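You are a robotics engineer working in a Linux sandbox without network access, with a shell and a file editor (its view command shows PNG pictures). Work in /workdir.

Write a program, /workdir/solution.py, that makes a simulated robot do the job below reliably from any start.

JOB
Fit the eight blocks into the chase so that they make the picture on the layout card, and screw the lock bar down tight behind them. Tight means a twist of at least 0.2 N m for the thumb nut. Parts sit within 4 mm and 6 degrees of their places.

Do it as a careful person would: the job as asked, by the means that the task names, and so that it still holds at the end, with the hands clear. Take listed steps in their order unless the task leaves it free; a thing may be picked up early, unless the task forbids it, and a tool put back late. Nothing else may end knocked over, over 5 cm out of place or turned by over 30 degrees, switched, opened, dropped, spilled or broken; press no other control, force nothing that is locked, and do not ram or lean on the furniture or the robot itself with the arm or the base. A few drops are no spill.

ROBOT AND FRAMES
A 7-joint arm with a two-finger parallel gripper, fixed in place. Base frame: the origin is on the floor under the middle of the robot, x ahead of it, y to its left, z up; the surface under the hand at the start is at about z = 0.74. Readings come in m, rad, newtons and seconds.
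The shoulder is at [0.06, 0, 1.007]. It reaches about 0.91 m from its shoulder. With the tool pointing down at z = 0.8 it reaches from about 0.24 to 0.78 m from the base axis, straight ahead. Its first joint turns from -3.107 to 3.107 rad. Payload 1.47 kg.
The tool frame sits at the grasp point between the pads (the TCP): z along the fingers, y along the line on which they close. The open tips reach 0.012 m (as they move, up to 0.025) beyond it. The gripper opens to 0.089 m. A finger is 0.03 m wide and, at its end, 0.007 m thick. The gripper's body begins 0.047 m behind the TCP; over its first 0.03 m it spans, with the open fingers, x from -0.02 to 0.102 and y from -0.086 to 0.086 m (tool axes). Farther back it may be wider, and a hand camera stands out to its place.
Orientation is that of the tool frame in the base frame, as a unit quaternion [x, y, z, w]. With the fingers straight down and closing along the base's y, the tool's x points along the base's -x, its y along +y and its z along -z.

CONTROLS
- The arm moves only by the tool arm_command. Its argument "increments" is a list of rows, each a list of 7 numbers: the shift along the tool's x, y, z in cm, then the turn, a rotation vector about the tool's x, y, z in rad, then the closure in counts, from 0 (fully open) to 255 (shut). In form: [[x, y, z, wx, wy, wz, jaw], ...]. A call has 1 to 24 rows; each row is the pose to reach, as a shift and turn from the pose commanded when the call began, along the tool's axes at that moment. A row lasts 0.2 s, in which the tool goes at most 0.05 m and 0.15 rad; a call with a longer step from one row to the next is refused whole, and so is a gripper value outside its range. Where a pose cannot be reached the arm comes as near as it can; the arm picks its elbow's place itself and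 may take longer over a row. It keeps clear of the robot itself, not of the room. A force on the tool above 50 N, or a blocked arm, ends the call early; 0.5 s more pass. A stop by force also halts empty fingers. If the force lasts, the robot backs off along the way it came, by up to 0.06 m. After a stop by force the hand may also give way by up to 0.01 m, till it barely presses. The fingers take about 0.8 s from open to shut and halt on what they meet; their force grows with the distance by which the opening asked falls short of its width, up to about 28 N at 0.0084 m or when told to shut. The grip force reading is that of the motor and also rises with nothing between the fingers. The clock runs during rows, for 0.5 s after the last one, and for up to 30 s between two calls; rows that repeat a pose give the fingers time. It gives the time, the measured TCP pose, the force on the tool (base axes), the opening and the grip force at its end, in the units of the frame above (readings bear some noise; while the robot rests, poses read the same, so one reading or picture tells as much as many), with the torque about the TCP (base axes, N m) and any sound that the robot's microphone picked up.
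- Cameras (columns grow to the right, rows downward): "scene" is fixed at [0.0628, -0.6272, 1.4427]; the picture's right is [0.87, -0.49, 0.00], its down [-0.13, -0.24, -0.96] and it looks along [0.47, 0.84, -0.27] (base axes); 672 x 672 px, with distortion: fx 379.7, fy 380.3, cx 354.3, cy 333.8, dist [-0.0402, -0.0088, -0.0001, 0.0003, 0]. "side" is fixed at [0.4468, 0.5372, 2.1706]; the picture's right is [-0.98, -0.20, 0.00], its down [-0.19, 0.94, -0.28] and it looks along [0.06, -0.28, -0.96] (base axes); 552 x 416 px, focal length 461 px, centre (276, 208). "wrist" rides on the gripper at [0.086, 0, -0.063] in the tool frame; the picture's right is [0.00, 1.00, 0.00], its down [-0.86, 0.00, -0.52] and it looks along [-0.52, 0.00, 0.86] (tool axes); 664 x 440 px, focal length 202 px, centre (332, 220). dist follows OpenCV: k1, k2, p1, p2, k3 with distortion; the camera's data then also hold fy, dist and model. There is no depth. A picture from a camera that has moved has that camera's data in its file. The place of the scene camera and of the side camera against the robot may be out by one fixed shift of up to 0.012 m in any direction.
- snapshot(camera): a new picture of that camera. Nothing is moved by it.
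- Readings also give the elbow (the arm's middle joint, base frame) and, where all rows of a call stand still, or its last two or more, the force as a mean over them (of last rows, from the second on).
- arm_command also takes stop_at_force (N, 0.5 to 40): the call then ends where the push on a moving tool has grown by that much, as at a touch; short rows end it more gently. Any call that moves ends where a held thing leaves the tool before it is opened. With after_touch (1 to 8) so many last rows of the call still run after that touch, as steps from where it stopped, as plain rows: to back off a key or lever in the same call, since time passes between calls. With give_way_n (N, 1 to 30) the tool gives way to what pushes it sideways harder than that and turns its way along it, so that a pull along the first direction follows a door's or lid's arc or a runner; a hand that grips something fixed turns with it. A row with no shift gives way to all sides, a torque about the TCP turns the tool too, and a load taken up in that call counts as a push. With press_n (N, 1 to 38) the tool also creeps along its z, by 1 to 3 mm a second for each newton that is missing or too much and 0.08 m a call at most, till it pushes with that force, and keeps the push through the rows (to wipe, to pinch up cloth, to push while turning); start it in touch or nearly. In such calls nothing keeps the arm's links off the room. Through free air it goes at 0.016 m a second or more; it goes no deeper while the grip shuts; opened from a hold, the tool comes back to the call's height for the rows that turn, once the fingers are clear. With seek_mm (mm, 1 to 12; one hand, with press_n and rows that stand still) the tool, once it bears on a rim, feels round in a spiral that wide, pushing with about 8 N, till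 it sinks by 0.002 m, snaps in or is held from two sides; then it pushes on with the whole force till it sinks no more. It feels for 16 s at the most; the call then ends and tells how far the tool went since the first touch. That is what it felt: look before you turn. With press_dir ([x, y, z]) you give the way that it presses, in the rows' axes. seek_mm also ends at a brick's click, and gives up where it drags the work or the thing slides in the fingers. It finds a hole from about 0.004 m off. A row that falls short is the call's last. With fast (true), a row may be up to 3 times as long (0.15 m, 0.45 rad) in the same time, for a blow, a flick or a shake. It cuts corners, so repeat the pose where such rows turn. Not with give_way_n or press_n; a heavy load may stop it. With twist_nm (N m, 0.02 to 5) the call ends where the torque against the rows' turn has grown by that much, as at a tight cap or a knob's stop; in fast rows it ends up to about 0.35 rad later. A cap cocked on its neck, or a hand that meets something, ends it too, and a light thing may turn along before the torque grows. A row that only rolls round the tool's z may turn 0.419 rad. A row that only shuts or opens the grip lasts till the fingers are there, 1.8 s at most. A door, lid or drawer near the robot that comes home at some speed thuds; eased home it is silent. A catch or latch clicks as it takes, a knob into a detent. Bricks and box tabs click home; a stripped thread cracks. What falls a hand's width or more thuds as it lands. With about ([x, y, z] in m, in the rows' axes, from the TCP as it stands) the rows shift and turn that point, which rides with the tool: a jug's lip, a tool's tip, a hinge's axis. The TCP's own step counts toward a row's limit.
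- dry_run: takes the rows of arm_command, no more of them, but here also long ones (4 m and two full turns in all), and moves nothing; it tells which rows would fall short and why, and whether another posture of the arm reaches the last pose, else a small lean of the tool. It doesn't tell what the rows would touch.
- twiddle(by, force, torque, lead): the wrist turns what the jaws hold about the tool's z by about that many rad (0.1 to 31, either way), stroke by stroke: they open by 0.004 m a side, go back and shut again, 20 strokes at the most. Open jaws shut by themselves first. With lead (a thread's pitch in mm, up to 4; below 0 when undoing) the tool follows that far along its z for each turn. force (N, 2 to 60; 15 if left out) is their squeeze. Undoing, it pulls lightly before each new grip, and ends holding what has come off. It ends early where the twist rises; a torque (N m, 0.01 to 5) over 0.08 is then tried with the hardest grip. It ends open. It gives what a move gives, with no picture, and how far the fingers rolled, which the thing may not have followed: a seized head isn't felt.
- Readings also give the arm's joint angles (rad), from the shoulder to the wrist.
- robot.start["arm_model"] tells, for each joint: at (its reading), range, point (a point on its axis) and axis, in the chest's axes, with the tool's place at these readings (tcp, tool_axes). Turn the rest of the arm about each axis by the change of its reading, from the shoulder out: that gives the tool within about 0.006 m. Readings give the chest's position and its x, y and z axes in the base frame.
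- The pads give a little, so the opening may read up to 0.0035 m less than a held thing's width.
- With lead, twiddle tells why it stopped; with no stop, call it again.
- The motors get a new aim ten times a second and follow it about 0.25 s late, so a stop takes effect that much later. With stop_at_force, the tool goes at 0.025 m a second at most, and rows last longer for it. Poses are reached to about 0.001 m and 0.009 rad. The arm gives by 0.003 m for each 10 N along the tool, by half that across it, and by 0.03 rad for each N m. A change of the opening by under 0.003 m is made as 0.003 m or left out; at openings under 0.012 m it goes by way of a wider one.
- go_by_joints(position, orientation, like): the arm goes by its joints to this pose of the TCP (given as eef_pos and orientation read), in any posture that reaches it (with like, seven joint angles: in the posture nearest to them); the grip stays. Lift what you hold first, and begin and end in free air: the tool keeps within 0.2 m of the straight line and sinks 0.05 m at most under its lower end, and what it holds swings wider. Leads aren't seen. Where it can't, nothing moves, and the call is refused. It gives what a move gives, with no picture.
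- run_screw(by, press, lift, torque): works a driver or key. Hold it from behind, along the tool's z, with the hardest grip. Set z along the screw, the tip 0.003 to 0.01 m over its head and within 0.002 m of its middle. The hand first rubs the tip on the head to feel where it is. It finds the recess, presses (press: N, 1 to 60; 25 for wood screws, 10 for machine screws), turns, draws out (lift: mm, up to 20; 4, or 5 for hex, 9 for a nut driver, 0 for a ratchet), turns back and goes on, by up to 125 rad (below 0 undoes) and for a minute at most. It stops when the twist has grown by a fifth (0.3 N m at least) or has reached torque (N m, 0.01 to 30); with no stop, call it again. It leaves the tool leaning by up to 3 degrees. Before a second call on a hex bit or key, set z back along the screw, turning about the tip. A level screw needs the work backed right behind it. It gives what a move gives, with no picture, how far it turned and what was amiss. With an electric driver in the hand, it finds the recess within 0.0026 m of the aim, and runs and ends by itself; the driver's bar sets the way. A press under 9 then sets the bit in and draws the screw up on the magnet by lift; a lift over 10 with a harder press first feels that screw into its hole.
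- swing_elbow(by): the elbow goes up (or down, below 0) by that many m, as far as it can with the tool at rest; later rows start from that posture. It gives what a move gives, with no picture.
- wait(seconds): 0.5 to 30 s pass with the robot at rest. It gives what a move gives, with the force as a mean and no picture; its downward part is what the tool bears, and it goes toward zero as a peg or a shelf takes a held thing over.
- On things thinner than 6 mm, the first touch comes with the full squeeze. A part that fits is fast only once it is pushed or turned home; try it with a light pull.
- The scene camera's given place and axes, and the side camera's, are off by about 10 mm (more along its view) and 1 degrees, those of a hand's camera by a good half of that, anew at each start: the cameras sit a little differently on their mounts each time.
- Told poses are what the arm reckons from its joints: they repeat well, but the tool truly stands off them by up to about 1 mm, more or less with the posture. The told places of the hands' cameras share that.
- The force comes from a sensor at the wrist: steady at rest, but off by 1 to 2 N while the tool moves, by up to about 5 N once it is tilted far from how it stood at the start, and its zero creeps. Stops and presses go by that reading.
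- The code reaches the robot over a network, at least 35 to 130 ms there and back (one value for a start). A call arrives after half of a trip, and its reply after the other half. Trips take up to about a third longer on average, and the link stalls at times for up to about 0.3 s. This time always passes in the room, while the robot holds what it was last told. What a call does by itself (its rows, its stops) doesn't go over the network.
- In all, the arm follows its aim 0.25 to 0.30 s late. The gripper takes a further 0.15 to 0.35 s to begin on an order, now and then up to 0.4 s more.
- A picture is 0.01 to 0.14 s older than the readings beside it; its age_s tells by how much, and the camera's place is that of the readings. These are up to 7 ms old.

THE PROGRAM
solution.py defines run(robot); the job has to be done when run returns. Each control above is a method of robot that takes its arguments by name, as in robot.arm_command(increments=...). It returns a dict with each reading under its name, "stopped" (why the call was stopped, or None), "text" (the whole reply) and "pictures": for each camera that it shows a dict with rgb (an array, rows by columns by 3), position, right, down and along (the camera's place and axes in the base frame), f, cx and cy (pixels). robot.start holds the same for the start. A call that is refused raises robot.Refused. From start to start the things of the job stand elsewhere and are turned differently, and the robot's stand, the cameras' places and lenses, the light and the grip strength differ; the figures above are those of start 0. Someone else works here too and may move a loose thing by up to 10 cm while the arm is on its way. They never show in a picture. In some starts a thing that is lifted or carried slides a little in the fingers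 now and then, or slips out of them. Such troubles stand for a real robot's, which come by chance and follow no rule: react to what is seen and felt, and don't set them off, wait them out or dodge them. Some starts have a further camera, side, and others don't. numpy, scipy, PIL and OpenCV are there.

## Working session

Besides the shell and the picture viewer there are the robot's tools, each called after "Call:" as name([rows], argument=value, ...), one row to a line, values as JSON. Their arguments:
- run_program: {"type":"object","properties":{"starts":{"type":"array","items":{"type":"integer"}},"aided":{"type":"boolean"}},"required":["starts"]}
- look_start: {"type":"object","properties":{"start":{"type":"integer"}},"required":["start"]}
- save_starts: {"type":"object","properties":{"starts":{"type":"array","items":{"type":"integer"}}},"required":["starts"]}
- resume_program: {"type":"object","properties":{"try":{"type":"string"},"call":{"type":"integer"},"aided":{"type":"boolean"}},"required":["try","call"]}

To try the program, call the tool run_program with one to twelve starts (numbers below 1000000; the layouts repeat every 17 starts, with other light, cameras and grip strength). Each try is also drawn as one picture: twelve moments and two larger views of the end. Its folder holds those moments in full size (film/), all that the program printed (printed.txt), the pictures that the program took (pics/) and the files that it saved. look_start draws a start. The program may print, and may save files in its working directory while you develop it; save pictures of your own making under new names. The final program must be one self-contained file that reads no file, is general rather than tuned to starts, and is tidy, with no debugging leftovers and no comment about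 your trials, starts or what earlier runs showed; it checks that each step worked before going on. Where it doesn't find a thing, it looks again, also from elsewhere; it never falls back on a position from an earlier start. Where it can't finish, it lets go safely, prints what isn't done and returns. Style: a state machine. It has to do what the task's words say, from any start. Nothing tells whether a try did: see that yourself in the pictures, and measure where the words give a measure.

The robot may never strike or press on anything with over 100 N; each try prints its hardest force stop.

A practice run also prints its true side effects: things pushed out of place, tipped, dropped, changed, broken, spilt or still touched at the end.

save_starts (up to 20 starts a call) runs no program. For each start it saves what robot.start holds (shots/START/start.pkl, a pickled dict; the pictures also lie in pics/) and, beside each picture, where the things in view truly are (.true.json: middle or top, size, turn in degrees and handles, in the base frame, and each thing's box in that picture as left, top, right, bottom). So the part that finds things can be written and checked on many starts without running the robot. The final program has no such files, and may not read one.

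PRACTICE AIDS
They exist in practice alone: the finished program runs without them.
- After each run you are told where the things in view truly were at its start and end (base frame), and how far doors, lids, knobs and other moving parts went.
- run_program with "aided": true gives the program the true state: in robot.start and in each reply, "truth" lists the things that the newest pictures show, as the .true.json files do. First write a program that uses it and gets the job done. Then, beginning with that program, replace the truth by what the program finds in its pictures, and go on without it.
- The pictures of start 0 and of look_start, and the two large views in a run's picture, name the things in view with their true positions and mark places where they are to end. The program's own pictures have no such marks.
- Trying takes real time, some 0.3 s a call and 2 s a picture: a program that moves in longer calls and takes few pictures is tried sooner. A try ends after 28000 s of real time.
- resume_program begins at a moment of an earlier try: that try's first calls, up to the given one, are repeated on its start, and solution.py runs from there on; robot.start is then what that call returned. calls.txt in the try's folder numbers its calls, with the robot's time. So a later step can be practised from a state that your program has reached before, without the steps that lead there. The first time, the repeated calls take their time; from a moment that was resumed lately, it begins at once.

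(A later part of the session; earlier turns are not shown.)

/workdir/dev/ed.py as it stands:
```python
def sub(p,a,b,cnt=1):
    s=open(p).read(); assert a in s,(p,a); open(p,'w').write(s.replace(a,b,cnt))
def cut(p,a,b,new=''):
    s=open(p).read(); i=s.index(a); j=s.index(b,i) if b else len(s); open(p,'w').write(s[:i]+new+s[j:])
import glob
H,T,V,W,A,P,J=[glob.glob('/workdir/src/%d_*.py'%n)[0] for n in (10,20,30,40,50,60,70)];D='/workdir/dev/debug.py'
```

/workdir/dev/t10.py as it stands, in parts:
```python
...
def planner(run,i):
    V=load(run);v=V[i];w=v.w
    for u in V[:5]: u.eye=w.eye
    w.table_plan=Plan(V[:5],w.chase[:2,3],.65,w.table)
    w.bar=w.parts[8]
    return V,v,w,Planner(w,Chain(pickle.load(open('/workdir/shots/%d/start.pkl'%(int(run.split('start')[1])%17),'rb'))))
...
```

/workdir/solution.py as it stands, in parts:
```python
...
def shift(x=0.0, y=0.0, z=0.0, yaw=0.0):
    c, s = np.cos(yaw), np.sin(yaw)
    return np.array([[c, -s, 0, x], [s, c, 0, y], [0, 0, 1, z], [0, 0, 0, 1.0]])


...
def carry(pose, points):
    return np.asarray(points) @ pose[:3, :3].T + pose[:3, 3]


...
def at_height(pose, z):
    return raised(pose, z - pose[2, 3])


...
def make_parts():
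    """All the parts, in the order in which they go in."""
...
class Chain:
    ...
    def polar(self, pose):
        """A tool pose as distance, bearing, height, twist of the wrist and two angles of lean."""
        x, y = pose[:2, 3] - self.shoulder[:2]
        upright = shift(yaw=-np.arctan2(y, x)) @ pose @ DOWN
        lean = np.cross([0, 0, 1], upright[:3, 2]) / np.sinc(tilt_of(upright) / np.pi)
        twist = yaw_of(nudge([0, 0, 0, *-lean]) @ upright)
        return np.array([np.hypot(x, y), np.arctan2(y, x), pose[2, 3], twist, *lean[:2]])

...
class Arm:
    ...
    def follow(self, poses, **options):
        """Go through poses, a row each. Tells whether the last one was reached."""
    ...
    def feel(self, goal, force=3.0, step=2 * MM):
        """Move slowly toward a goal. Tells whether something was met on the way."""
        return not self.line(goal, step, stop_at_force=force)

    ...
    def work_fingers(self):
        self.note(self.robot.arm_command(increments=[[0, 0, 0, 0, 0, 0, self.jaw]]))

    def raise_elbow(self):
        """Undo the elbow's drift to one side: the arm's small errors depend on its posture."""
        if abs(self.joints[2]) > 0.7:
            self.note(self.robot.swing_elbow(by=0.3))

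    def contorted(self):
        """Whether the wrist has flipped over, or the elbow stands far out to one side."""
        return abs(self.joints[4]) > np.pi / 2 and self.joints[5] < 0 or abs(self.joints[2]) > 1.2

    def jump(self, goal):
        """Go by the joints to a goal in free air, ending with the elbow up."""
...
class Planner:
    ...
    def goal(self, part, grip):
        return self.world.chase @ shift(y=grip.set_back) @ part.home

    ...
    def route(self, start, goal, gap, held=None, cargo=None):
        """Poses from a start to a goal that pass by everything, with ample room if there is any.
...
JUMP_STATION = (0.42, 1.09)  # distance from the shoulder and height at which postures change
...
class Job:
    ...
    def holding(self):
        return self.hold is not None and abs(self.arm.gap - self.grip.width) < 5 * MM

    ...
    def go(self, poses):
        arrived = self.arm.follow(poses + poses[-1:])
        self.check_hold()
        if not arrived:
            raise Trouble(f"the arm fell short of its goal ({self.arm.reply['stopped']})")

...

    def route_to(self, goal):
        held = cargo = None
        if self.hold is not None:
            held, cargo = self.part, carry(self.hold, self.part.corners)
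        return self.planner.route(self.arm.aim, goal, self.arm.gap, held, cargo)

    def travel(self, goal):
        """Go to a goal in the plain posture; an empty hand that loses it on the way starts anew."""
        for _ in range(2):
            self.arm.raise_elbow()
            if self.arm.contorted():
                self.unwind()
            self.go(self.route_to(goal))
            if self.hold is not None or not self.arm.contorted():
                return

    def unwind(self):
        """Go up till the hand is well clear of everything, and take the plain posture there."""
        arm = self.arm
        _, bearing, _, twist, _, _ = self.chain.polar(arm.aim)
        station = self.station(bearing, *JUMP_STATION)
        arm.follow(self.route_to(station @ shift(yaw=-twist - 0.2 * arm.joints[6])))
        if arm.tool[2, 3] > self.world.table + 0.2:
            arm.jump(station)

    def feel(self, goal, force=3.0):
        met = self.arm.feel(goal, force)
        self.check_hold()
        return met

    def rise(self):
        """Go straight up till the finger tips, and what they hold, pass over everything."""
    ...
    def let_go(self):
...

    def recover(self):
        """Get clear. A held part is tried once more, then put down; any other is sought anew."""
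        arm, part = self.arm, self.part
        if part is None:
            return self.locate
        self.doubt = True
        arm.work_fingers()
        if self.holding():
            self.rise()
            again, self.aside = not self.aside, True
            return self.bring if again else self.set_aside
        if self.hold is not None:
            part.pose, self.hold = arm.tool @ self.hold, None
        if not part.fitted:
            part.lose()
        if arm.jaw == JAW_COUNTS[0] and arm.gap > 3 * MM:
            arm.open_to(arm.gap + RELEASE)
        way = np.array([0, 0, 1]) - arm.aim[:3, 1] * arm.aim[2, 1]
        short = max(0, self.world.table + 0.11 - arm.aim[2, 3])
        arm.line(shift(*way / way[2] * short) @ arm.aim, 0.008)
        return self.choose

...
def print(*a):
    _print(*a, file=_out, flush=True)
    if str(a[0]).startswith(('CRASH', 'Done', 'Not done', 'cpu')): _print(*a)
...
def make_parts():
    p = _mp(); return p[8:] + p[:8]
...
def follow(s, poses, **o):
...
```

View /workdir/runs/061_start407/film.png

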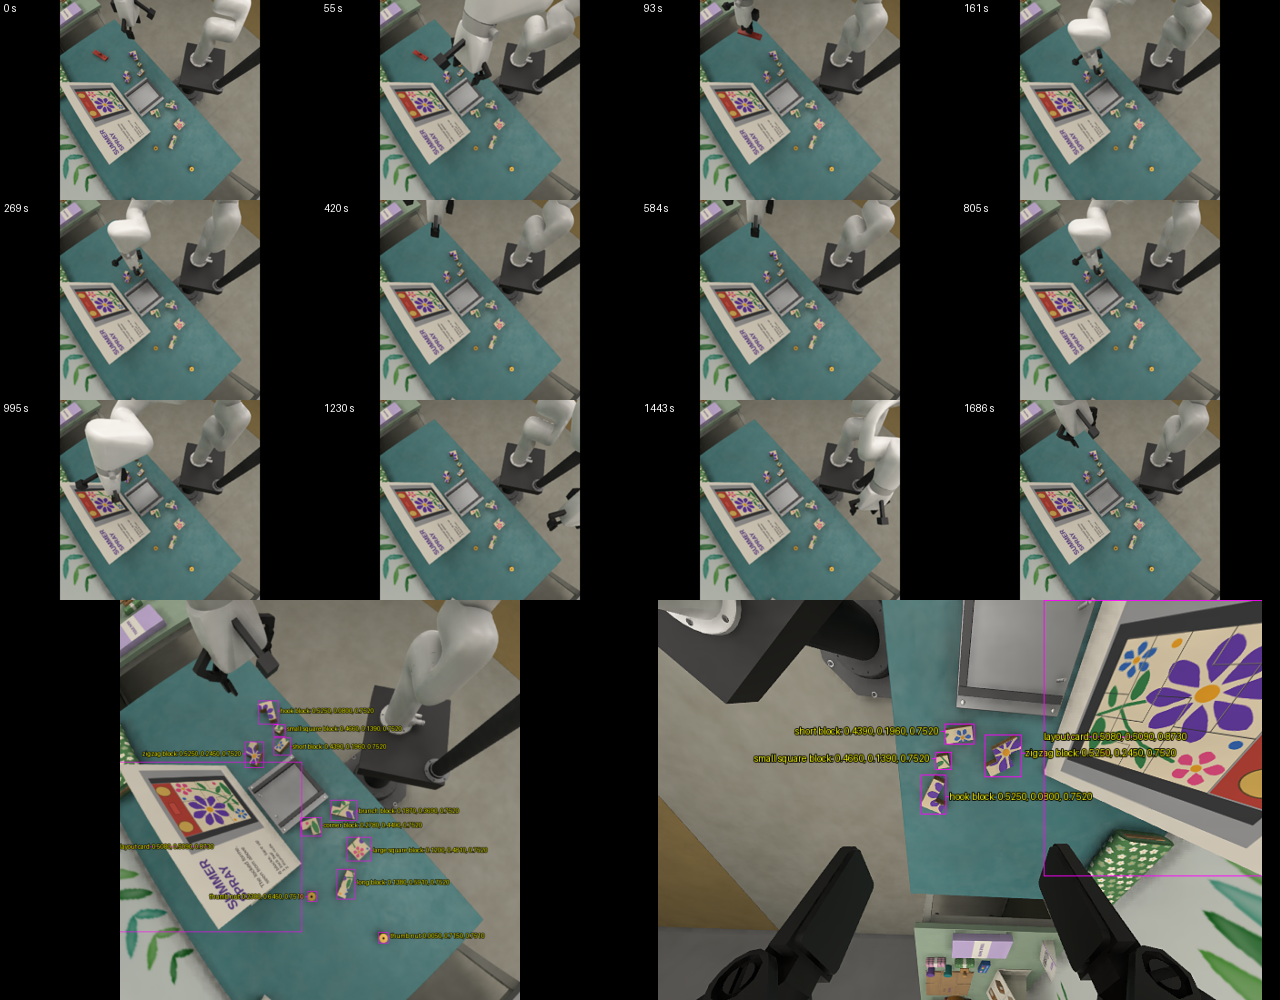

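```bash
cd /workdir && grep -B8 -A12 "blocked" runs/061_start405/dbg.txt | cut -c1-220 | head -40; grep -B3 -A5 "UNWIND" runs/061_start401/dbg.txt | cut -c1-220 | tail -24;  grep -B5 -A3 "UNWIND" runs/061_start410/dbg.txt | cut -c1-220 | tail -9
```

```text
[517s #313 v60] grasp left thumb nut w23 back0 aside1 tumbled1 rough0 [12.1 13.9 11.5] y[-0.  0. -1.] lean -114 tilt 2 q [ 1.2  0.7 -0.   1.5 -0.   1.   0.7]
    #315 arm_ [-321.3  -97.7    8.5   -1.4   -2.3   89. ] F[ 0.4 -0.1 -0.6] gap 37.4 
[526s #318 v60] set_aside left thumb nut  
    hold False change [0. 0. 0. 0. 0. 0.]
    #322 arm_ [-311.  -104.7   -3.4   79.   -62.4   79.2] F[ 0.4  0.1 -1.2] gap 23.3 
[540s #325 v61] hunt left thumb nut  
    tumble left thumb nut share 0.59 tilt 91 [274.5 563.5 752.9] true [274. 564. 753.] 90 chase [-354.2   49.5    3.2]
[559s #337 v65] approach left thumb nut  
    #338 arm_ [-290.5 -172.2   55.3   41.6  -26.4   92.5] F[-0.1  0.2 -0.5] gap 88.8 stopped in row 22: the arm was blocked (arm near the robot's body); the commanded pose is now the measured one
Trouble: the arm fell short of its goal (stopped in row 22: the arm was blocked (arm near the robot's body); the commanded pose is now the measured one)
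[567s #338 v65] recover left thumb nut  
[569s #340 v65] hunt left thumb nut  
    tumble left thumb nut share 0.65 tilt 91 [274.3 563.2 753. ] true [274. 564. 753.] 90 chase [-354.4   49.2    3.4]
[593s #355 v69] approach left thumb nut  
[604s #359 v70] grasp left thumb nut w25 back0 aside1 tumbled1 rough0 [-21.    7.7  27.6] y[ 0.3  0.9 -0. ] lean 45 tilt 48 q [ 1.7  0.4 -0.3  2.2 -1.7  0.4  2. ]
    #361 arm_ [-307.8 -132.7   12.8   33.3  -44.1  102.6] F[ 0.4 -0.1 -0.7] gap 38.5 
[613s #364 v70] set_aside left thumb nut  
    hold True change [-1.7  0.6  2.  -0.  -0.1  0. ]
    #368 arm_ [-293.9 -115.3  -18.4    1.1   15.2   32.4] F[ 0.4 -0.1  0.1] gap 25.9 TOUCH
[627s #370 v71] review left thumb nut  
[627s #370 v71] approach left thumb nut  
[636s #378 v72] grasp left thumb nut w26 back0 aside0 tumbled0 rough0 [ 0.  0. 33.] y[ 1.  -0.3  0. ] lean -0 tilt 0 q [ 1.1  0.6  0.1  1.7 -0.1  0.9  0.3]
    #44 arm_ [378.4 -52.   33.8   0.    0.   91.8] F[ 0.1 -0.1  0.2] gap 26.0 
Trouble: it found no way there; nothing moved
[96s #56 v15] recover lock bar  
[97s #57 v15] bring lock bar  
--
    hold True change [ 2.8  0.   2.7 -0.  -8.5 -0. ]
    #397 arm_ [-108.4  -14.3    0.4  -52.6   78.5   52.6] F[ 0.4 -0.1  0.5] gap 15.6 
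[643s #400 v76] hunt left thumb nut  
    UNWIND held False [ 2.6  0.2 -2.1  2.7 -1.1  0.2  1.7] -> [ 0.5 -0.5  0.   2.4  0.   0.9  0. ]
    tumble left thumb nut share 0.85 tilt 177 [489.9 192.9 752. ] true [490. 193. 751.] 180 chase [-146.5  163.8   13.5]
[675s #416 v80] approach left thumb nut  
[684s #419 v81] grasp left thumb nut w15 back0 aside1 tumbled1 rough0 [  3.8  -6.5 -19.2] y[0.9 0.5 0. ] lean -135 tilt 42 q [ 0.5  1.   0.   1.  -0.2  1.9 -0.3]
    #421 arm_ [-106.2   16.1   21.   -45.2   24.7  116.8] F[-0.3 -0.7  0. ] gap 29.6 
[693s #424 v81] set_aside left thumb nut  
--
    hold True change [ 0.4 -0.7  1.9 -7.3 -4.2 -0. ]
    #456 arm_ [-107.8  -13.8    0.2   -7.2  106.5   95.9] F[ 0.5 -0.1  0.4] gap 14.8 
[763s #459 v88] hunt left thumb nut  
    UNWIND held False [ 2.8  0.2 -2.3  2.6 -1.2  0.3  1.8] -> [ 0.5 -0.5  0.   2.4  0.   0.9 -0. ]
    tumble left thumb nut share 0.62 tilt 72 [463.5 193.1 751.6] true [464. 193. 751.] 70 chase [-158.9  129.3   -2.1]
[794s #475 v92] approach left thumb nut  
[804s #479 v93] grasp left thumb nut w25 back0 aside1 tumbled1 rough0 [ 2.9 16.5 30.4] y[-1.   0.2  0. ] lean -60 tilt 15 q [0.2 0.2 0.1 2.2 0.3 0.8 0.3]
    #481 arm_ [-99.8  -5.2  11.2   3.4  15.9  62.5] F[0.  0.1 0.2] gap 39.2 
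[812s #484 v93] set_aside left thumb nut  
    #756 arm_ [-176.5   36.1   22.2   45.6   29.1 -109.9] F[-1.6 -0.6 -0.6] gap 28.8 
[1262s #759 v125] set_aside right thumb nut  
    hold True change [-0.5  2.5  2.4  8.5  1.5 -0. ]
    #764 arm_ [-198.6    3.9   -0.   -80.4  -42.4   27.9] F[-1.1 -1.3 -1.2] gap 14.7 
[1279s #767 v126] hunt right thumb nut  
    UNWIND held False [ 0.6  0.5  0.1  1.9 -2.2 -0.6  1.5] -> [ 0.9 -0.5  0.   2.4  0.   0.9 -0. ]
    tumble right thumb nut share 0.64 tilt 72 [366.  463.4 751. ] true [366. 464. 751.] 70 [441. 384. 773.] 0 chase [-144.2  151.6   -2.3]
[1310s #782 v130] approach right thumb nut  
[1320s #786 v131] grasp right thumb nut w25 back0 aside1 tumbled1 rough0 [18.6  6.8 25.2] y[-0.3  0.9  0. ] lean -60 tilt 14 q [ 1.1  0.5  0.   1.7 -0.3  1.  -0.5]
```

```bash
cd /workdir && python - <<'E'
import sys; sys.path.insert(0,'dev')
from ed import *
cut(J,'    def route_to(self, goal):','    def feel(self, goal, force=3.0):','''    def travel(self, goal):
        """Go to a goal. An empty hand starts from the plain posture, and anew if it loses that."""
        arm, held, cargo = self.arm, None, None
        if self.hold is not None:
            held, cargo = self.part, carry(self.hold, self.part.corners)
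        for _ in range(2):
            arm.raise_elbow()
            if arm.contorted() and not held:
                self.unwind()
            self.go(self.planner.route(arm.aim, goal, arm.gap, held, cargo))
            if held or not arm.contorted():
                return

    def unwind(self):
        """Go up till the hand is well clear of everything, and take the plain posture there."""
        arm = self.arm
        _, bearing, _, twist, _, _ = self.chain.polar(arm.aim)
        station = self.station(bearing, *JUMP_STATION)
        eased = station @ shift(yaw=-twist - 0.2 * arm.joints[6])
        arm.follow(self.planner.route(arm.aim, eased, arm.gap))
        if arm.tool[2, 3] > self.world.table + 0.2:
            arm.jump(station)

''')
sub(J,'''        arm.work_fingers()
        if self.holding():
            self.rise()''','''        arm.work_fingers()
        if self.holding() and arm.contorted():
            self.put_down()
        if self.holding():
            self.rise()''')
sub(J,'''            if self.holding():
                self.feel(at_height(arm.aim, world.table))
                self.let_go()
''','''            if self.holding():
                self.put_down()
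''')
sub(J,'''    def recover(self):''','''    def put_down(self):
        """Lower the held part onto whatever lies under it, and let go."""
        self.feel(at_height(self.arm.aim, self.world.table))
        self.let_go()

    def recover(self):''')
E
awk 'length>100' src/*.py; cat src/*.py > solution.py; python -c "import solution"; md5sum solution.py; rm -rf dev/src_v23; cp -r src dev/src_v23
```

```text
f024f06db2b57ce04b003426b32004c8  solution.py
```

Call:
run_program(starts=[412,413,414,415,416,417,418,419,420,421,422,423])

```text
start 412: the program ran to its end; ended at 1201 s after 888 calls; force stops 0; side effects: none; picture: runs/062_start412/film.png
truly, at the start (base frame, m): hook block middle [0.597, 0.047, 0.752], turned 59.0 degrees; large square block middle [0.227, 0.489, 0.752], turned -143.0 degrees; zigzag block middle [0.704, 0.29, 0.752], turned 63.0 degrees; branch block middle [0.333, 0.322, 0.752], turned -66.0 degrees; long block middle [0.342, 0.533, 0.752], turned 40.0 degrees; corner block middle [0.414, 0.464, 0.752], turned -176.0 degrees; short block middle [0.483, 0.149, 0.752], turned 177.0 degrees; small square block middle [0.548, 0.183, 0.752], turned 11.0 degrees; lock bar middle [0.698, -0.015, 0.757], turned 56.0 degrees; thumb nut middle [0.179, 0.674, 0.751], turned -132.0 degrees; thumb nut middle [0.303, 0.626, 0.751], turned -23.0 degrees; layout card middle [0.629, 0.626, 0.873], turned -35.0 degrees
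truly, at the end (base frame, m): hook block middle [0.494, 0.389, 0.762], turned -50.0 degrees; large square block middle [0.537, 0.34, 0.762], turned -50.0 degrees; zigzag block middle [0.474, 0.373, 0.762], turned -50.0 degrees; branch block middle [0.489, 0.317, 0.762], turned -49.0 degrees; long block middle [0.444, 0.349, 0.762], turned -50.0 degrees; corner block middle [0.478, 0.29, 0.762], turned -50.0 degrees; short block middle [0.416, 0.342, 0.762], turned -50.0 degrees; small square block middle [0.441, 0.313, 0.762], turned -50.0 degrees; lock bar middle [0.545, 0.399, 0.767], turned -50.0 degrees; thumb nut middle [0.577, 0.369, 0.773], turned 87.0 degrees; thumb nut middle [0.52, 0.436, 0.773], turned -156.0 degrees; layout card middle [0.629, 0.626, 0.873], turned -35.0 degrees
Done: the forme is locked up.

start 413: the program ran to its end; ended at 1148 s after 803 calls; force stops 0; side effects: none; picture: runs/062_start413/film.png
truly, at the start (base frame, m): hook block middle [0.547, -0.234, 0.752], turned 63.0 degrees; large square block middle [0.424, 0.438, 0.752], turned 25.0 degrees; zigzag block middle [0.672, -0.008, 0.752], turned 43.0 degrees; branch block middle [0.474, 0.262, 0.752], turned -86.0 degrees; long block middle [0.627, 0.417, 0.752], turned 164.0 degrees; corner block middle [0.68, 0.292, 0.752], turned 120.0 degrees; short block middle [0.477, -0.031, 0.752], turned 169.0 degrees; small square block middle [0.629, -0.145, 0.752], turned -177.0 degrees; lock bar middle [0.669, -0.319, 0.757], turned 37.0 degrees; thumb nut middle [0.553, 0.601, 0.751], turned 136.0 degrees; thumb nut middle [0.361, 0.42, 0.751], turned -98.0 degrees
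truly, at the end (base frame, m): hook block middle [0.587, 0.149, 0.762], turned -80.0 degrees; large square block middle [0.6, 0.086, 0.762], turned -80.0 degrees; zigzag block middle [0.562, 0.144, 0.762], turned -80.0 degrees; branch block middle [0.546, 0.089, 0.762], turned -79.0 degrees; long block middle [0.524, 0.138, 0.762], turned -80.0 degrees; corner block middle [0.524, 0.071, 0.762], turned -79.0 degrees; short block middle [0.497, 0.147, 0.762], turned -80.0 degrees; small square block middle [0.503, 0.109, 0.762], turned -80.0 degrees; lock bar middle [0.637, 0.132, 0.767], turned -80.0 degrees; thumb nut middle [0.633, 0.176, 0.773], turned -8.0 degrees; thumb nut middle [0.649, 0.09, 0.773], turned 110.0 degrees; layout card middle [0.871, 0.21, 0.873], turned -75.0 degrees
Done: the forme is locked up.

start 414: the program ran to its end; ended at 1757 s after 1239 calls; force stops 0; side effects: none; picture: runs/062_start414/film.png
truly, at the start (base frame, m): hook block middle [0.567, 0.07, 0.752], turned 89.0 degrees; large square block middle [0.16, 0.534, 0.752], turned 51.0 degrees; zigzag block middle [0.531, 0.27, 0.752], turned 46.0 degrees; branch block middle [0.205, 0.434, 0.752], turned -29.0 degrees; long block middle [0.311, 0.629, 0.752], turned 134.0 degrees; corner block middle [0.348, 0.473, 0.752], turned 156.0 degrees; short block middle [0.423, 0.137, 0.752], turned 134.0 degrees; small square block middle [0.648, 0.137, 0.752], turned 64.0 degrees; lock bar middle [0.704, -0.015, 0.757], turned 106.0 degrees; thumb nut middle [0.197, 0.629, 0.751], turned 51.0 degrees; thumb nut middle [0.24, 0.774, 0.751], turned 172.0 degrees; layout card middle [0.565, 0.554, 0.873], turned -55.0 degrees
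truly, at the end (base frame, m): hook block middle [0.438, 0.405, 0.762], turned -50.0 degrees; large square block middle [0.481, 0.356, 0.762], turned -50.0 degrees; zigzag block middle [0.419, 0.388, 0.762], turned -50.0 degrees; branch block middle [0.433, 0.332, 0.762], turned -50.0 degrees; long block middle [0.389, 0.365, 0.762], turned -50.0 degrees; corner block middle [0.421, 0.306, 0.762], turned -50.0 degrees; short block middle [0.361, 0.358, 0.762], turned -50.0 degrees; small square block middle [0.385, 0.329, 0.762], turned -50.0 degrees; lock bar middle [0.49, 0.414, 0.767], turned -50.0 degrees; thumb nut middle [0.522, 0.384, 0.773], turned 85.0 degrees; thumb nut middle [0.465, 0.451, 0.773], turned 59.0 degrees; layout card middle [0.565, 0.554, 0.873], turned -55.0 degrees
Trouble: the large square block slipped out of the fingers
Trouble: the lock bar slipped out of the fingers
Trouble: the left thumb nut slipped out of the fingers
Trouble: the left thumb nut slipped out of the fingers
Done: the forme is locked up.

start 415: the program ran to its end; ended at 1277 s after 955 calls; force stops 0; side effects: none; picture: runs/062_start415/film.png
truly, at the start (base frame, m): hook block middle [0.294, -0.481, 0.752], turned 46.0 degrees; large square block middle [0.414, 0.144, 0.752], turned -27.0 degrees; zigzag block middle [0.532, -0.379, 0.752], turned -37.0 degrees; branch block middle [0.349, 0.043, 0.752], turned -71.0 degrees; long block middle [0.514, 0.052, 0.752], turned 152.0 degrees; corner block middle [0.488, -0.043, 0.752], turned -71.0 degrees; short block middle [0.376, -0.36, 0.752], turned 152.0 degrees; small square block middle [0.408, -0.435, 0.752], turned -51.0 degrees; lock bar middle [0.348, -0.608, 0.757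], turned 9.0 degrees; thumb nut middle [0.575, -0.173, 0.751], turned 42.0 degrees; thumb nut middle [0.589, 0.335, 0.751], turned 60.0 degrees
truly, at the end (base frame, m): hook block middle [0.485, -0.156, 0.762], turned -97.0 degrees; large square block middle [0.478, -0.221, 0.762], turned -97.0 degrees; zigzag block middle [0.46, -0.153, 0.762], turned -97.0 degrees; branch block middle [0.428, -0.202, 0.762], turned -97.0 degrees; long block middle [0.421, -0.148, 0.762], turned -97.0 degrees; corner block middle [0.401, -0.212, 0.762], turned -97.0 degrees; short block middle [0.398, -0.132, 0.762], turned -97.0 degrees; small square block middle [0.393, -0.171, 0.762], turned -97.0 degrees; lock bar middle [0.528, -0.188, 0.767], turned -97.0 degrees; thumb nut middle [0.527, -0.232, 0.773], turned -63.0 degrees; thumb nut middle [0.537, -0.144, 0.773], turned -92.0 degrees; layout card middle [0.778, -0.285, 0.873], turned -114.0 degrees
Trouble: the lock bar slipped out of the fingers
Done: the forme is locked up.

start 416: the program ran to its end; ended at 1513 s after 1148 calls; force stops 0; side effects: none; picture: runs/062_start416/film.png
truly, at the start (base frame, m): hook block middle [0.643, -0.048, 0.752], turned 16.0 degrees; large square block middle [0.257, 0.404, 0.752], turned 118.0 degrees; zigzag block middle [0.736, 0.16, 0.752], turned 55.0 degrees; branch block middle [0.382, 0.367, 0.752], turned -155.0 degrees; long block middle [0.466, 0.426, 0.752], turned -156.0 degrees; corner block middle [0.567, 0.446, 0.752], turned 128.0 degrees; short block middle [0.65, 0.12, 0.752], turned 9.0 degrees; small square block middle [0.718, 0.034, 0.752], turned 128.0 degrees; lock bar middle [0.76, -0.112, 0.757], turned 105.0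 degrees; thumb nut middle [0.654, 0.429, 0.751], turned 27.0 degrees; thumb nut middle [0.666, 0.33, 0.751], turned 52.0 degrees
truly, at the end (base frame, m): hook block middle [0.565, 0.257, 0.762], turned -55.0 degrees; large square block middle [0.602, 0.204, 0.762], turned -55.0 degrees; zigzag block middle [0.544, 0.242, 0.762], turned -55.0 degrees; branch block middle [0.552, 0.185, 0.762], turned -55.0 degrees; long block middle [0.512, 0.221, 0.762], turned -55.0 degrees; corner block middle [0.539, 0.16, 0.762], turned -55.0 degrees; short block middle [0.483, 0.217, 0.762], turned -55.0 degrees; small square block middle [0.505, 0.185, 0.762], turned -55.0 degrees; lock bar middle [0.616, 0.262, 0.767], turned -56.0 degrees; thumb nut middle [0.596, 0.301, 0.773], turned -35.0 degrees; thumb nut middle [0.646, 0.228, 0.773], turned -176.0 degrees; layout card middle [0.793, 0.467, 0.873], turned -58.0 degrees
Trouble: the corner block slipped out of the fingers
Trouble: the branch block slipped out of the fingers
Trouble: the right thumb nut slipped out of the fingers
Done: the forme is locked up.

start 417: the program ran to its end; ended at 1277 s after 886 calls; force stops 0; side effects: none; picture: runs/062_start417/film.png
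truly, at the start (base frame, m): hook block middle [0.636, 0.074, 0.752], turned 20.0 degrees; large square block middle [0.171, 0.435, 0.752], turned 148.0 degrees; zigzag block middle [0.631, 0.328, 0.752], turned 39.0 degrees; branch block middle [0.295, 0.417, 0.752], turned -74.0 degrees; long block middle [0.263, 0.61, 0.752], turned -103.0 degrees; corner block middle [0.378, 0.555, 0.752], turned 145.0 degrees; short block middle [0.453, 0.17, 0.752], turned -164.0 degrees; small square block middle [0.672, 0.191, 0.752], turned 81.0 degrees; lock bar middle [0.851, 0.071, 0.757], turned -103.0 degrees; thumb nut middle [0.461, 0.556, 0.751], turned 33.0 degrees; thumb nut middle [0.401, 0.713, 0.751], turned 8.0 degrees
truly, at the end (base frame, m): hook block middle [0.462, 0.382, 0.762], turned -41.0 degrees; large square block middle [0.512, 0.339, 0.762], turned -41.0 degrees; zigzag block middle [0.445, 0.363, 0.762], turned -41.0 degrees; branch block middle [0.468, 0.309, 0.762], turned -41.0 degrees; long block middle [0.419, 0.334, 0.762], turned -41.0 degrees; corner block middle [0.46, 0.281, 0.762], turned -41.0 degrees; short block middle [0.393, 0.323, 0.762], turned -41.0 degrees; small square block middle [0.422, 0.298, 0.762], turned -41.0 degrees; lock bar middle [0.511, 0.399, 0.767], turned -41.0 degrees; thumb nut middle [0.482, 0.432, 0.773], turned -80.0 degrees; thumb nut middle [0.548, 0.374, 0.773], turned -100.0 degrees; layout card middle [0.738, 0.469, 0.873], turned -41.0 degrees
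Trouble: the lock bar slipped out of the fingers
Done: the forme is locked up.

start 418: the program ran to its end; ended at 1325 s after 935 calls; force stops 0; side effects: none; picture: runs/062_start418/film.png
truly, at the start (base frame, m): hook block middle [0.389, -0.254, 0.752], turned 126.0 degrees; large square block middle [0.25, 0.27, 0.752], turned 17.0 degrees; zigzag block middle [0.547, -0.13, 0.752], turned 34.0 degrees; branch block middle [0.302, 0.187, 0.752], turned -105.0 degrees; long block middle [0.498, 0.301, 0.752], turned -157.0 degrees; corner block middle [0.48, 0.207, 0.752], turned 77.0 degrees; short block middle [0.311, -0.119, 0.752], turned 173.0 degrees; small square block middle [0.483, -0.201, 0.752], turned 62.0 degrees; lock bar middle [0.552, -0.337, 0.757], turned 15.0 degrees; thumb nut middle [0.622, 0.329, 0.751], turned 87.0 degrees; thumb nut middle [0.436, 0.435, 0.751], turned 94.0 degrees
truly, at the end (base frame, m): hook block middle [0.458, 0.061, 0.762], turned -76.0 degrees; large square block middle [0.474, -0.002, 0.762], turned -76.0 degrees; zigzag block middle [0.433, 0.055, 0.762], turned -76.0 degrees; branch block middle [0.42, -0.002, 0.762], turned -76.0 degrees; long block middle [0.395, 0.047, 0.762], turned -76.0 degrees; corner block middle [0.399, -0.02, 0.762], turned -76.0 degrees; short block middle [0.367, 0.054, 0.762], turned -76.0 degrees; small square block middle [0.376, 0.016, 0.762], turned -76.0 degrees; lock bar middle [0.509, 0.046, 0.767], turned -77.0 degrees; thumb nut middle [0.502, 0.091, 0.773], turned -8.0 degrees; thumb nut middle [0.523, 0.005, 0.773], turned -41.0 degrees; layout card middle [0.743, 0.075, 0.873], turned -88.0 degrees
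Trouble: the short block slipped out of the fingers
Trouble: the hook block slipped out of the fingers
Trouble: the right thumb nut slipped out of the fingers
Done: the forme is locked up.

start 419: the program ran to its end; ended at 1224 s after 886 calls; force stops 0; side effects: none; picture: runs/062_start419/film.png
truly, at the start (base frame, m): hook block middle [0.427, -0.164, 0.752], turned 168.0 degrees; large square block middle [0.391, 0.429, 0.752], turned -3.0 degrees; zigzag block middle [0.654, 0.003, 0.752], turned -24.0 degrees; branch block middle [0.335, 0.269, 0.752], turned -67.0 degrees; long block middle [0.491, 0.441, 0.752], turned 57.0 degrees; corner block middle [0.533, 0.353, 0.752], turned 114.0 degrees; short block middle [0.519, -0.023, 0.752], turned 25.0 degrees; small square block middle [0.599, -0.164, 0.752], turned 24.0 degrees; lock bar middle [0.604, -0.338, 0.757], turned -152.0 degrees; thumb nut middle [0.367, 0.083, 0.751], turned 28.0 degrees; thumb nut middle [0.304, 0.378, 0.751], turned -103.0 degrees
truly, at the end (base frame, m): hook block middle [0.509, 0.166, 0.762], turned -79.0 degrees; large square block middle [0.521, 0.102, 0.762], turned -80.0 degrees; zigzag block middle [0.484, 0.161, 0.762], turned -79.0 degrees; branch block middle [0.468, 0.105, 0.762], turned -79.0 degrees; long block middle [0.445, 0.155, 0.762], turned -79.0 degrees; corner block middle [0.445, 0.088, 0.762], turned -79.0 degrees; short block middle [0.418, 0.163, 0.762], turned -79.0 degrees; small square block middle [0.425, 0.125, 0.762], turned -79.0 degrees; lock bar middle [0.559, 0.15, 0.767], turned -80.0 degrees; thumb nut middle [0.571, 0.107, 0.773], turned 83.0 degrees; thumb nut middle [0.555, 0.193, 0.773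], turned 103.0 degrees; layout card middle [0.718, 0.293, 0.873], turned -81.0 degrees
Trouble: the long block slipped out of the fingers
Trouble: the right thumb nut slipped out of the fingers
Done: the forme is locked up.

start 420: the program ran to its end; ended at 1248 s after 962 calls; force stops 0; side effects: none; picture: runs/062_start420/film.png
truly, at the start (base frame, m): hook block middle [0.579, -0.031, 0.752], turned -49.0 degrees; large square block middle [0.199, 0.398, 0.752], turned 58.0 degrees; zigzag block middle [0.647, 0.195, 0.752], turned 57.0 degrees; branch block middle [0.247, 0.289, 0.752], turned -55.0 degrees; long block middle [0.324, 0.47, 0.752], turned -146.0 degrees; corner block middle [0.329, 0.376, 0.752], turned 134.0 degrees; short block middle [0.533, 0.092, 0.752], turned -133.0 degrees; small square block middle [0.693, 0.113, 0.752], turned -149.0 degrees; lock bar middle [0.674, -0.188, 0.757], turned -154.0 degrees; thumb nut middle [0.385, 0.154, 0.751], turned 35.0 degrees; thumb nut middle [0.481, 0.358, 0.751], turned -16.0 degrees
truly, at the end (base frame, m): hook block middle [0.485, 0.244, 0.762], turned -51.0 degrees; large square block middle [0.527, 0.194, 0.762], turned -50.0 degrees; zigzag block middle [0.465, 0.227, 0.762], turned -51.0 degrees; branch block middle [0.479, 0.171, 0.762], turned -50.0 degrees; long block middle [0.435, 0.204, 0.762], turned -51.0 degrees; corner block middle [0.467, 0.145, 0.762], turned -50.0 degrees; short block middle [0.407, 0.198, 0.762], turned -51.0 degrees; small square block middle [0.433, 0.167, 0.762], turned -51.0 degrees; lock bar middle [0.536, 0.253, 0.767], turned -51.0 degrees; thumb nut middle [0.512, 0.29, 0.773], turned -80.0 degrees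; thumb nut middle [0.568, 0.222, 0.773], turned 176.0 degrees; layout card middle [0.719, 0.465, 0.873], turned -58.0 degrees
Done: the forme is locked up.

start 421: the program ran to its end; ended at 1212 s after 838 calls; force stops 0; side effects: none; picture: runs/062_start421/film.png
truly, at the start (base frame, m): hook block middle [0.542, 0.182, 0.752], turned -125.0 degrees; large square block middle [0.082, 0.551, 0.752], turned 27.0 degrees; zigzag block middle [0.523, 0.428, 0.752], turned 31.0 degrees; branch block middle [0.227, 0.453, 0.752], turned 170.0 degrees; long block middle [0.197, 0.696, 0.752], turned -61.0 degrees; corner block middle [0.338, 0.7, 0.752], turned 128.0 degrees; short block middle [0.428, 0.295, 0.752], turned -167.0 degrees; small square block middle [0.611, 0.311, 0.752], turned 27.0 degrees; lock bar middle [0.681, 0.163, 0.757], turned 17.0 degrees; thumb nut middle [0.023, 0.733, 0.751], turned -169.0 degrees; thumb nut middle [0.275, 0.751, 0.751], turned -122.0 degrees
truly, at the end (base frame, m): hook block middle [0.376, 0.524, 0.762], turned -42.0 degrees; large square block middle [0.425, 0.481, 0.762], turned -42.0 degrees; zigzag block middle [0.359, 0.505, 0.762], turned -42.0 degrees; branch block middle [0.38, 0.451, 0.762], turned -42.0 degrees; long block middle [0.332, 0.477, 0.762], turned -42.0 degrees; corner block middle [0.373, 0.424, 0.762], turned -42.0 degrees; short block middle [0.305, 0.467, 0.762], turned -42.0 degrees; small square block middle [0.335, 0.44, 0.762], turned -42.0 degrees; lock bar middle [0.426, 0.541, 0.767], turned -42.0 degrees; thumb nut middle [0.461, 0.515, 0.773], turned 45.0 degrees; thumb nut middle [0.396, 0.574, 0.773], turned 118.0 degrees; layout card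 middle [0.636, 0.69, 0.873], turned -39.0 degrees
Done: the forme is locked up.

start 422: the program ran to its end; ended at 1283 s after 887 calls; force stops 0; side effects: none; picture: runs/062_start422/film.png
truly, at the start (base frame, m): hook block middle [0.573, 0.023, 0.752], turned 128.0 degrees; large square block middle [0.245, 0.479, 0.752], turned 165.0 degrees; zigzag block middle [0.639, 0.172, 0.752], turned 99.0 degrees; branch block middle [0.3, 0.391, 0.752], turned -75.0 degrees; long block middle [0.456, 0.555, 0.752], turned -113.0 degrees; corner block middle [0.398, 0.424, 0.752], turned 161.0 degrees; short block middle [0.408, 0.146, 0.752], turned -109.0 degrees; small square block middle [0.716, 0.234, 0.752], turned -1.0 degrees; lock bar middle [0.708, 0.02, 0.757], turned 37.0 degrees; thumb nut middle [0.526, 0.488, 0.751], turned 110.0 degrees; thumb nut middle [0.28, 0.676, 0.751], turned 136.0 degrees
truly, at the end (base frame, m): hook block middle [0.513, 0.331, 0.762], turned -56.0 degrees; large square block middle [0.55, 0.278, 0.762], turned -56.0 degrees; zigzag block middle [0.492, 0.316, 0.762], turned -56.0 degrees; branch block middle [0.5, 0.259, 0.762], turned -56.0 degrees; long block middle [0.459, 0.296, 0.762], turned -56.0 degrees; corner block middle [0.486, 0.235, 0.762], turned -56.0 degrees; short block middle [0.431, 0.292, 0.762], turned -56.0 degrees; small square block middle [0.452, 0.26, 0.762], turned -56.0 degrees; lock bar middle [0.565, 0.336, 0.767], turned -55.0 degrees; thumb nut middle [0.593, 0.302, 0.773], turned 4.0 degrees; thumb nut middle [0.544, 0.375, 0.773], turned -2.0 degrees; layout card middle [0.714, 0.573, 0.873], turned -43.0 degrees
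Trouble: the long block has been moved
Trouble: the large square block slipped out of the fingers
Trouble: the lock bar slipped out of the fingers
Done: the forme is locked up.

start 423: the program ran to its end; ended at 1219 s after 889 calls; force stops 0; side effects: none; picture: runs/062_start423/film.png
truly, at the start (base frame, m): hook block middle [0.526, 0.085, 0.752], turned 110.0 degrees; large square block middle [0.068, 0.478, 0.752], turned 36.0 degrees; zigzag block middle [0.538, 0.307, 0.752], turned -142.0 degrees; branch block middle [0.147, 0.378, 0.752], turned -65.0 degrees; long block middle [0.222, 0.609, 0.752], turned -138.0 degrees; corner block middle [0.26, 0.5, 0.752], turned -81.0 degrees; short block middle [0.419, 0.193, 0.752], turned -120.0 degrees; small square block middle [0.542, 0.206, 0.752], turned 49.0 degrees; lock bar middle [0.733, 0.213, 0.757], turned 55.0 degrees; thumb nut middle [-0.027, 0.57, 0.751], turned 144.0 degrees; thumb nut middle [0.241, 0.302, 0.751], turned -46.0 degrees; layout card middle [0.542, 0.561, 0.873], turned -28.0 degrees
truly, at the end (base frame, m): hook block middle [0.368, 0.402, 0.762], turned -40.0 degrees; large square block middle [0.419, 0.361, 0.762], turned -40.0 degrees; zigzag block middle [0.351, 0.382, 0.762], turned -40.0 degrees; branch block middle [0.375, 0.329, 0.762], turned -39.0 degrees; long block middle [0.326, 0.353, 0.762], turned -40.0 degrees; corner block middle [0.369, 0.302, 0.762], turned -40.0 degrees; short block middle [0.3, 0.342, 0.762], turned -40.0 degrees; small square block middle [0.329, 0.317, 0.762], turned -40.0 degrees; lock bar middle [0.417, 0.421, 0.767], turned -40.0 degrees; thumb nut middle [0.453, 0.396, 0.773], turned -11.0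 degrees; thumb nut middle [0.386, 0.453, 0.773], turned -162.0 degrees; layout card middle [0.542, 0.561, 0.873], turned -28.0 degrees
Done: the forme is locked up.
```

```bash
cd /workdir && cp solution.py dev/final_v23.py && python - <<'E'
import numpy as np, solution as S
names=['hook','large square','zigzag','branch','long','corner','short','small square','lock bar']
D={412:"494 389 -50 537 340 -50 474 373 -50 489 317 -49 444 349 -50 478 290 -50 416 342 -50 441 313 -50 545 399 -50 577 369 0 520 436 0",
413:"587 149 -80 600 86 -80 562 144 -80 546 89 -79 524 138 -80 524 71 -79 497 147 -80 503 109 -80 637 132 -80 649 90 0 633 176 0",
414:"438 405 -50 481 356 -50 419 388 -50 433 332 -50 389 365 -50 421 306 -50 361 358 -50 385 329 -50 490 414 -50 522 384 0 465 451 0",
415:"485 -156 -97 478 -221 -97 460 -153 -97 428 -202 -97 421 -148 -97 401 -212 -97 398 -132 -97 393 -171 -97 528 -188 -97 527 -232 0 537 -144 0",
416:"565 257 -55 602 204 -55 544 242 -55 552 185 -55 512 221 -55 539 160 -55 483 217 -55 505 185 -55 616 262 -56 646 228 0 596 301 0",
417:"462 382 -41 512 339 -41 445 363 -41 468 309 -41 419 334 -41 460 281 -41 393 323 -41 422 298 -41 511 399 -41 548 374 0 482 432 0",
418:"458 61 -76 474 -2 -76 433 55 -76 420 -2 -76 395 47 -76 399 -20 -76 367 54 -76 376 16 -76 509 46 -77 523 5 0 502 91 0",
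419:"509 166 -79 521 102 -80 484 161 -79 468 105 -79 445 155 -79 445 88 -79 418 163 -79 425 125 -79 559 150 -80 571 107 0 555 193 0",
420:"485 244 -51 527 194 -50 465 227 -51 479 171 -50 435 204 -51 467 145 -50 407 198 -51 433 167 -51 536 253 -51 568 222 0 512 290 0",
421:"376 524 -42 425 481 -42 359 505 -42 380 451 -42 332 477 -42 373 424 -42 305 467 -42 335 440 -42 426 541 -42 461 515 0 396 574 0",
422:"513 331 -56 550 278 -56 492 316 -56 500 259 -56 459 296 -56 486 235 -56 431 292 -56 452 260 -56 565 336 -55 593 302 0 544 375 0",
423:"368 402 -40 419 361 -40 351 382 -40 375 329 -39 326 353 -40 369 302 -40 300 342 -40 329 317 -40 417 421 -40 453 396 0 386 453 0",
405:"516 333 -56 550 278 -56 492 317 -56 500 260 -56 459 296 -56 486 235 -55 430 292 -56 452 261 -56 565 336 -56 593 302 0 544 375 0"}
P={p.name.replace(' block',''):p for p in S.make_parts()}
for k,v in D.items():
    a=np.array(v.split(),float).reshape(-1,3); yaw=np.radians(np.median(a[:9,2])); R=S.shift(yaw=yaw)[:2,:2]
    o=a[9:,:2].mean(0)-R@[0,153.2]
    off=np.array([(a[i,:2]-o)@R-(P[n].home[:2,3]+(P[n].boxes[:,:2].max((0,2))+P[n].boxes[:,:2].min((0,2)))/2)*1e3 for i,n in enumerate(names)])
    d=a[9,:2]-a[10,:2]
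    print(k,'worst mm %.1f'%np.linalg.norm(off,axis=1).max(),'worst deg %.1f'%np.abs(a[:9,2]-np.degrees(np.arctan2(d[1],d[0]))).max())
E
cat src/*.py dev/gauge.py > solution.py
```

```text
412 worst mm 2.1 worst deg 0.6
413 worst mm 2.1 worst deg 0.5
414 worst mm 2.0 worst deg 0.4
415 worst mm 1.3 worst deg 0.5
416 worst mm 1.5 worst deg 0.6
417 worst mm 1.5 worst deg 0.3
418 worst mm 2.1 worst deg 0.7
419 worst mm 1.8 worst deg 0.5
420 worst mm 2.1 worst deg 0.5
421 worst mm 1.4 worst deg 0.2
422 worst mm 2.0 worst deg 1.1
423 worst mm 1.6 worst deg 1.4
405 worst mm 2.9 worst deg 1.1
```

View /workdir/runs/062_start414/film.png

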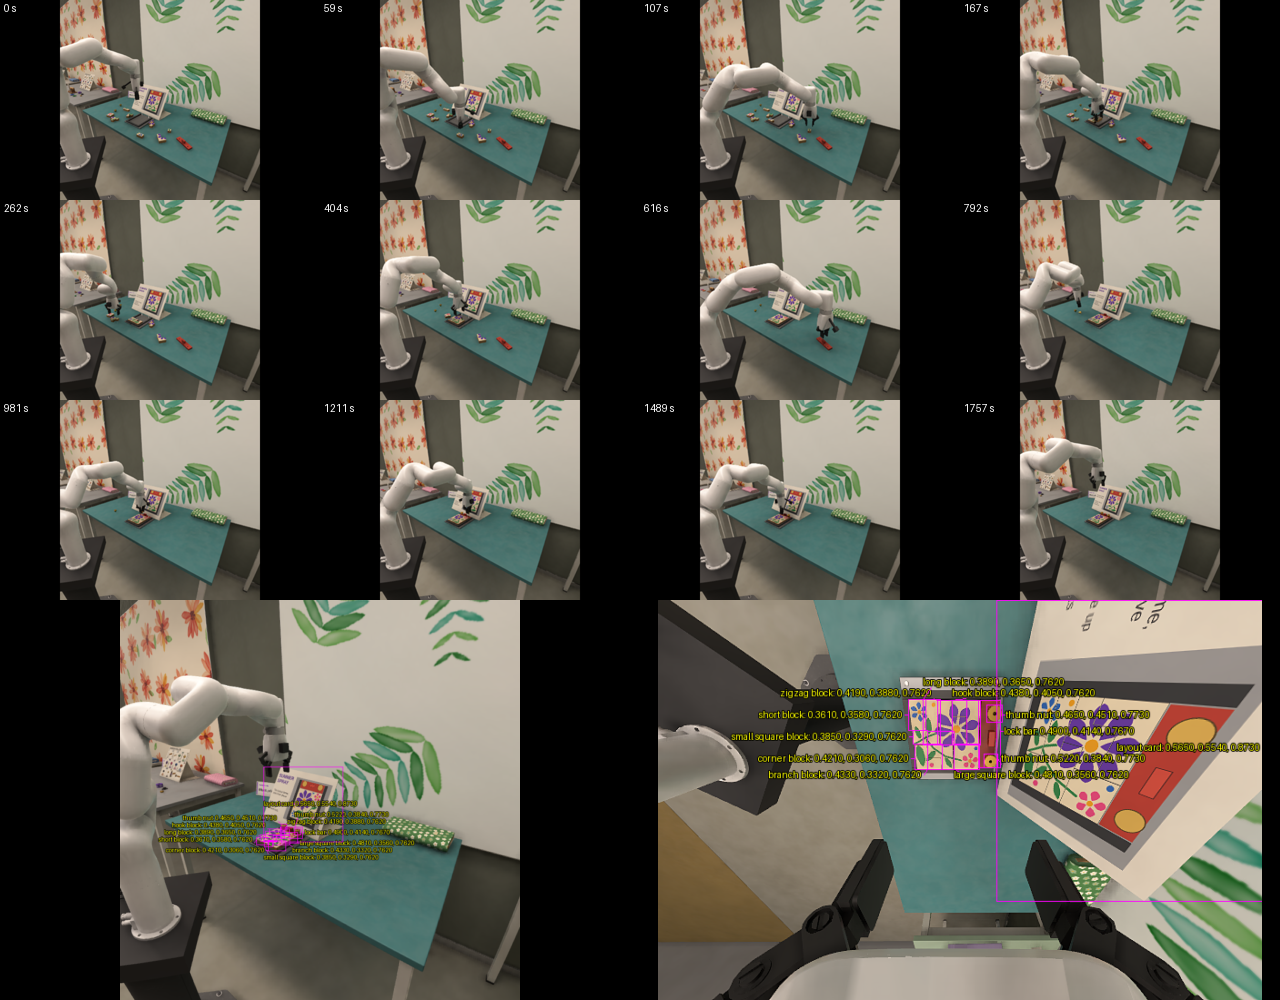

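Call:
resume_program(try="062_start414", call=1239, aided=true)

```text
start 414: the program crashed; ended at 1769 s after 10 calls; force stops 0; side effects: none; picture: runs/063_start414/film.png
truly, at the start (base frame, m): hook block middle [0.567, 0.07, 0.752], turned 89.0 degrees; large square block middle [0.16, 0.534, 0.752], turned 51.0 degrees; zigzag block middle [0.531, 0.27, 0.752], turned 46.0 degrees; branch block middle [0.205, 0.434, 0.752], turned -29.0 degrees; long block middle [0.311, 0.629, 0.752], turned 134.0 degrees; corner block middle [0.348, 0.473, 0.752], turned 156.0 degrees; short block middle [0.423, 0.137, 0.752], turned 134.0 degrees; small square block middle [0.648, 0.137, 0.752], turned 64.0 degrees; lock bar middle [0.704, -0.015, 0.757], turned 106.0 degrees; thumb nut middle [0.197, 0.629, 0.751], turned 51.0 degrees; thumb nut middle [0.24, 0.774, 0.751], turned 172.0 degrees; layout card middle [0.565, 0.554, 0.873], turned -55.0 degrees
truly, at the end (base frame, m): hook block middle [0.438, 0.405, 0.762], turned -50.0 degrees; large square block middle [0.481, 0.356, 0.762], turned -50.0 degrees; zigzag block middle [0.419, 0.388, 0.762], turned -50.0 degrees; branch block middle [0.433, 0.332, 0.762], turned -50.0 degrees; long block middle [0.389, 0.365, 0.762], turned -50.0 degrees; corner block middle [0.421, 0.306, 0.762], turned -50.0 degrees; short block middle [0.361, 0.358, 0.762], turned -50.0 degrees; small square block middle [0.385, 0.329, 0.762], turned -50.0 degrees; lock bar middle [0.49, 0.414, 0.767], turned -50.0 degrees; thumb nut middle [0.522, 0.384, 0.773], turned 85.0 degrees; thumb nut middle [0.465, 0.451, 0.773], turned 59.0 degrees; layout card middle [0.565, 0.554, 0.873], turned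 -55.0 degrees
NUT {'name': 'thumb nut', 'centre': [0.522, 0.384, 0.773], 'size': [0.026, 0.026, 0.023], 'yaw': 85.0, 'tilt': 0, 'foot_top_z': [0.762, 0.785]}
Traceback (most recent call last):
  File "solution.py", line 2396, in run
    arm.line(raised(tool, 0.04)); arm.feel(tool, 4.0); arm.settle(tool)
                                                       ~~~~~~~~~~^^^^^^
  File "solution.py", line 1447, in settle
    self.follow([aim])
    ~~~~~~~~~~~^^^^^^^
  File "solution.py", line 1402, in follow
    self.note(self.robot.arm_command(increments=rows, **options))
              ~~~~~~~~~~~~~~~~~~~~~~^^^^^^^^^^^^^^^^^^^^^^^^^^^^
Refused: row 1 steps farther than a row can; nothing moved
```

Call:
resume_program(try="062_start416", call=1148, aided=true)

```text
start 416: the program ran to its end; ended at 1615 s after 127 calls; force stops 0; side effects: none; picture: runs/064_start416/film.png
truly, at the start (base frame, m): hook block middle [0.643, -0.048, 0.752], turned 16.0 degrees; large square block middle [0.257, 0.404, 0.752], turned 118.0 degrees; zigzag block middle [0.736, 0.16, 0.752], turned 55.0 degrees; branch block middle [0.382, 0.367, 0.752], turned -155.0 degrees; long block middle [0.466, 0.426, 0.752], turned -156.0 degrees; corner block middle [0.567, 0.446, 0.752], turned 128.0 degrees; short block middle [0.65, 0.12, 0.752], turned 9.0 degrees; small square block middle [0.718, 0.034, 0.752], turned 128.0 degrees; lock bar middle [0.76, -0.112, 0.757], turned 105.0 degrees; thumb nut middle [0.654, 0.429, 0.751], turned 27.0 degrees; thumb nut middle [0.666, 0.33, 0.751], turned 52.0 degrees
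truly, at the end (base frame, m): hook block middle [0.565, 0.257, 0.762], turned -55.0 degrees; large square block middle [0.602, 0.204, 0.762], turned -55.0 degrees; zigzag block middle [0.544, 0.242, 0.762], turned -55.0 degrees; branch block middle [0.552, 0.185, 0.762], turned -55.0 degrees; long block middle [0.512, 0.221, 0.762], turned -55.0 degrees; corner block middle [0.539, 0.16, 0.762], turned -55.0 degrees; short block middle [0.483, 0.217, 0.762], turned -55.0 degrees; small square block middle [0.505, 0.185, 0.762], turned -55.0 degrees; lock bar middle [0.616, 0.262, 0.767], turned -56.0 degrees; thumb nut middle [0.596, 0.301, 0.773], turned -36.0 degrees; thumb nut middle [0.646, 0.228, 0.773], turned -177.0 degrees; layout card middle [0.793, 0.467, 0.873], turned -58.0 degrees
NUT {'name': 'thumb nut', 'centre': [0.596, 0.301, 0.773], 'size': [0.026, 0.026, 0.023], 'yaw': -35.0, 'tilt': 0, 'foot_top_z': [0.762, 0.785]}
-0.03 Nm hand -70.0 nut -35.0; 0.02 Nm hand -71.4 nut -35.0; 0.01 Nm hand -73.3 nut -35.0; -0.03 Nm hand -75.0 nut -35.0; -0.05 Nm hand -76.8 nut -35.0; 0.02 Nm hand -78.4 nut -35.0; 0.13 Nm hand -80.0 nut -35.0; 0.13 Nm hand -81.7 nut -35.0; 0.10 Nm hand -83.4 nut -35.0; 0.13 Nm hand -85.1 nut -36.0; 0.22 Nm hand -86.6 nut -36.0; 0.17 Nm hand -88.5 nut -36.0; 0.06 Nm hand -90.4 nut -36.0; 0.03 Nm hand -91.9 nut -36.0; 0.07 Nm hand -93.9 nut -36.0; 0.03 Nm hand -95.6 nut -36.0
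NUT {'name': 'thumb nut', 'centre': [0.646, 0.228, 0.773], 'size': [0.026, 0.026, 0.023], 'yaw': -176.0, 'tilt': 0, 'foot_top_z': [0.762, 0.785]}
-0.02 Nm hand -70.2 nut -176.0; 0.10 Nm hand -71.4 nut -176.0; 0.15 Nm hand -73.0 nut -176.0; 0.14 Nm hand -75.0 nut -176.0; 0.13 Nm hand -76.8 nut -177.0; 0.11 Nm hand -78.6 nut -177.0; 0.15 Nm hand -80.0 nut -177.0; 0.15 Nm hand -81.9 nut -177.0; 0.09 Nm hand -83.8 nut -177.0; 0.04 Nm hand -85.4 nut -177.0; 0.04 Nm hand -87.2 nut -177.0; 0.03 Nm hand -89.1 nut -177.0; 0.05 Nm hand -90.4 nut -177.0; 0.05 Nm hand -92.4 nut -177.0; 0.03 Nm hand -94.2 nut -177.0; -0.04 Nm hand -95.7 nut -177.0
```

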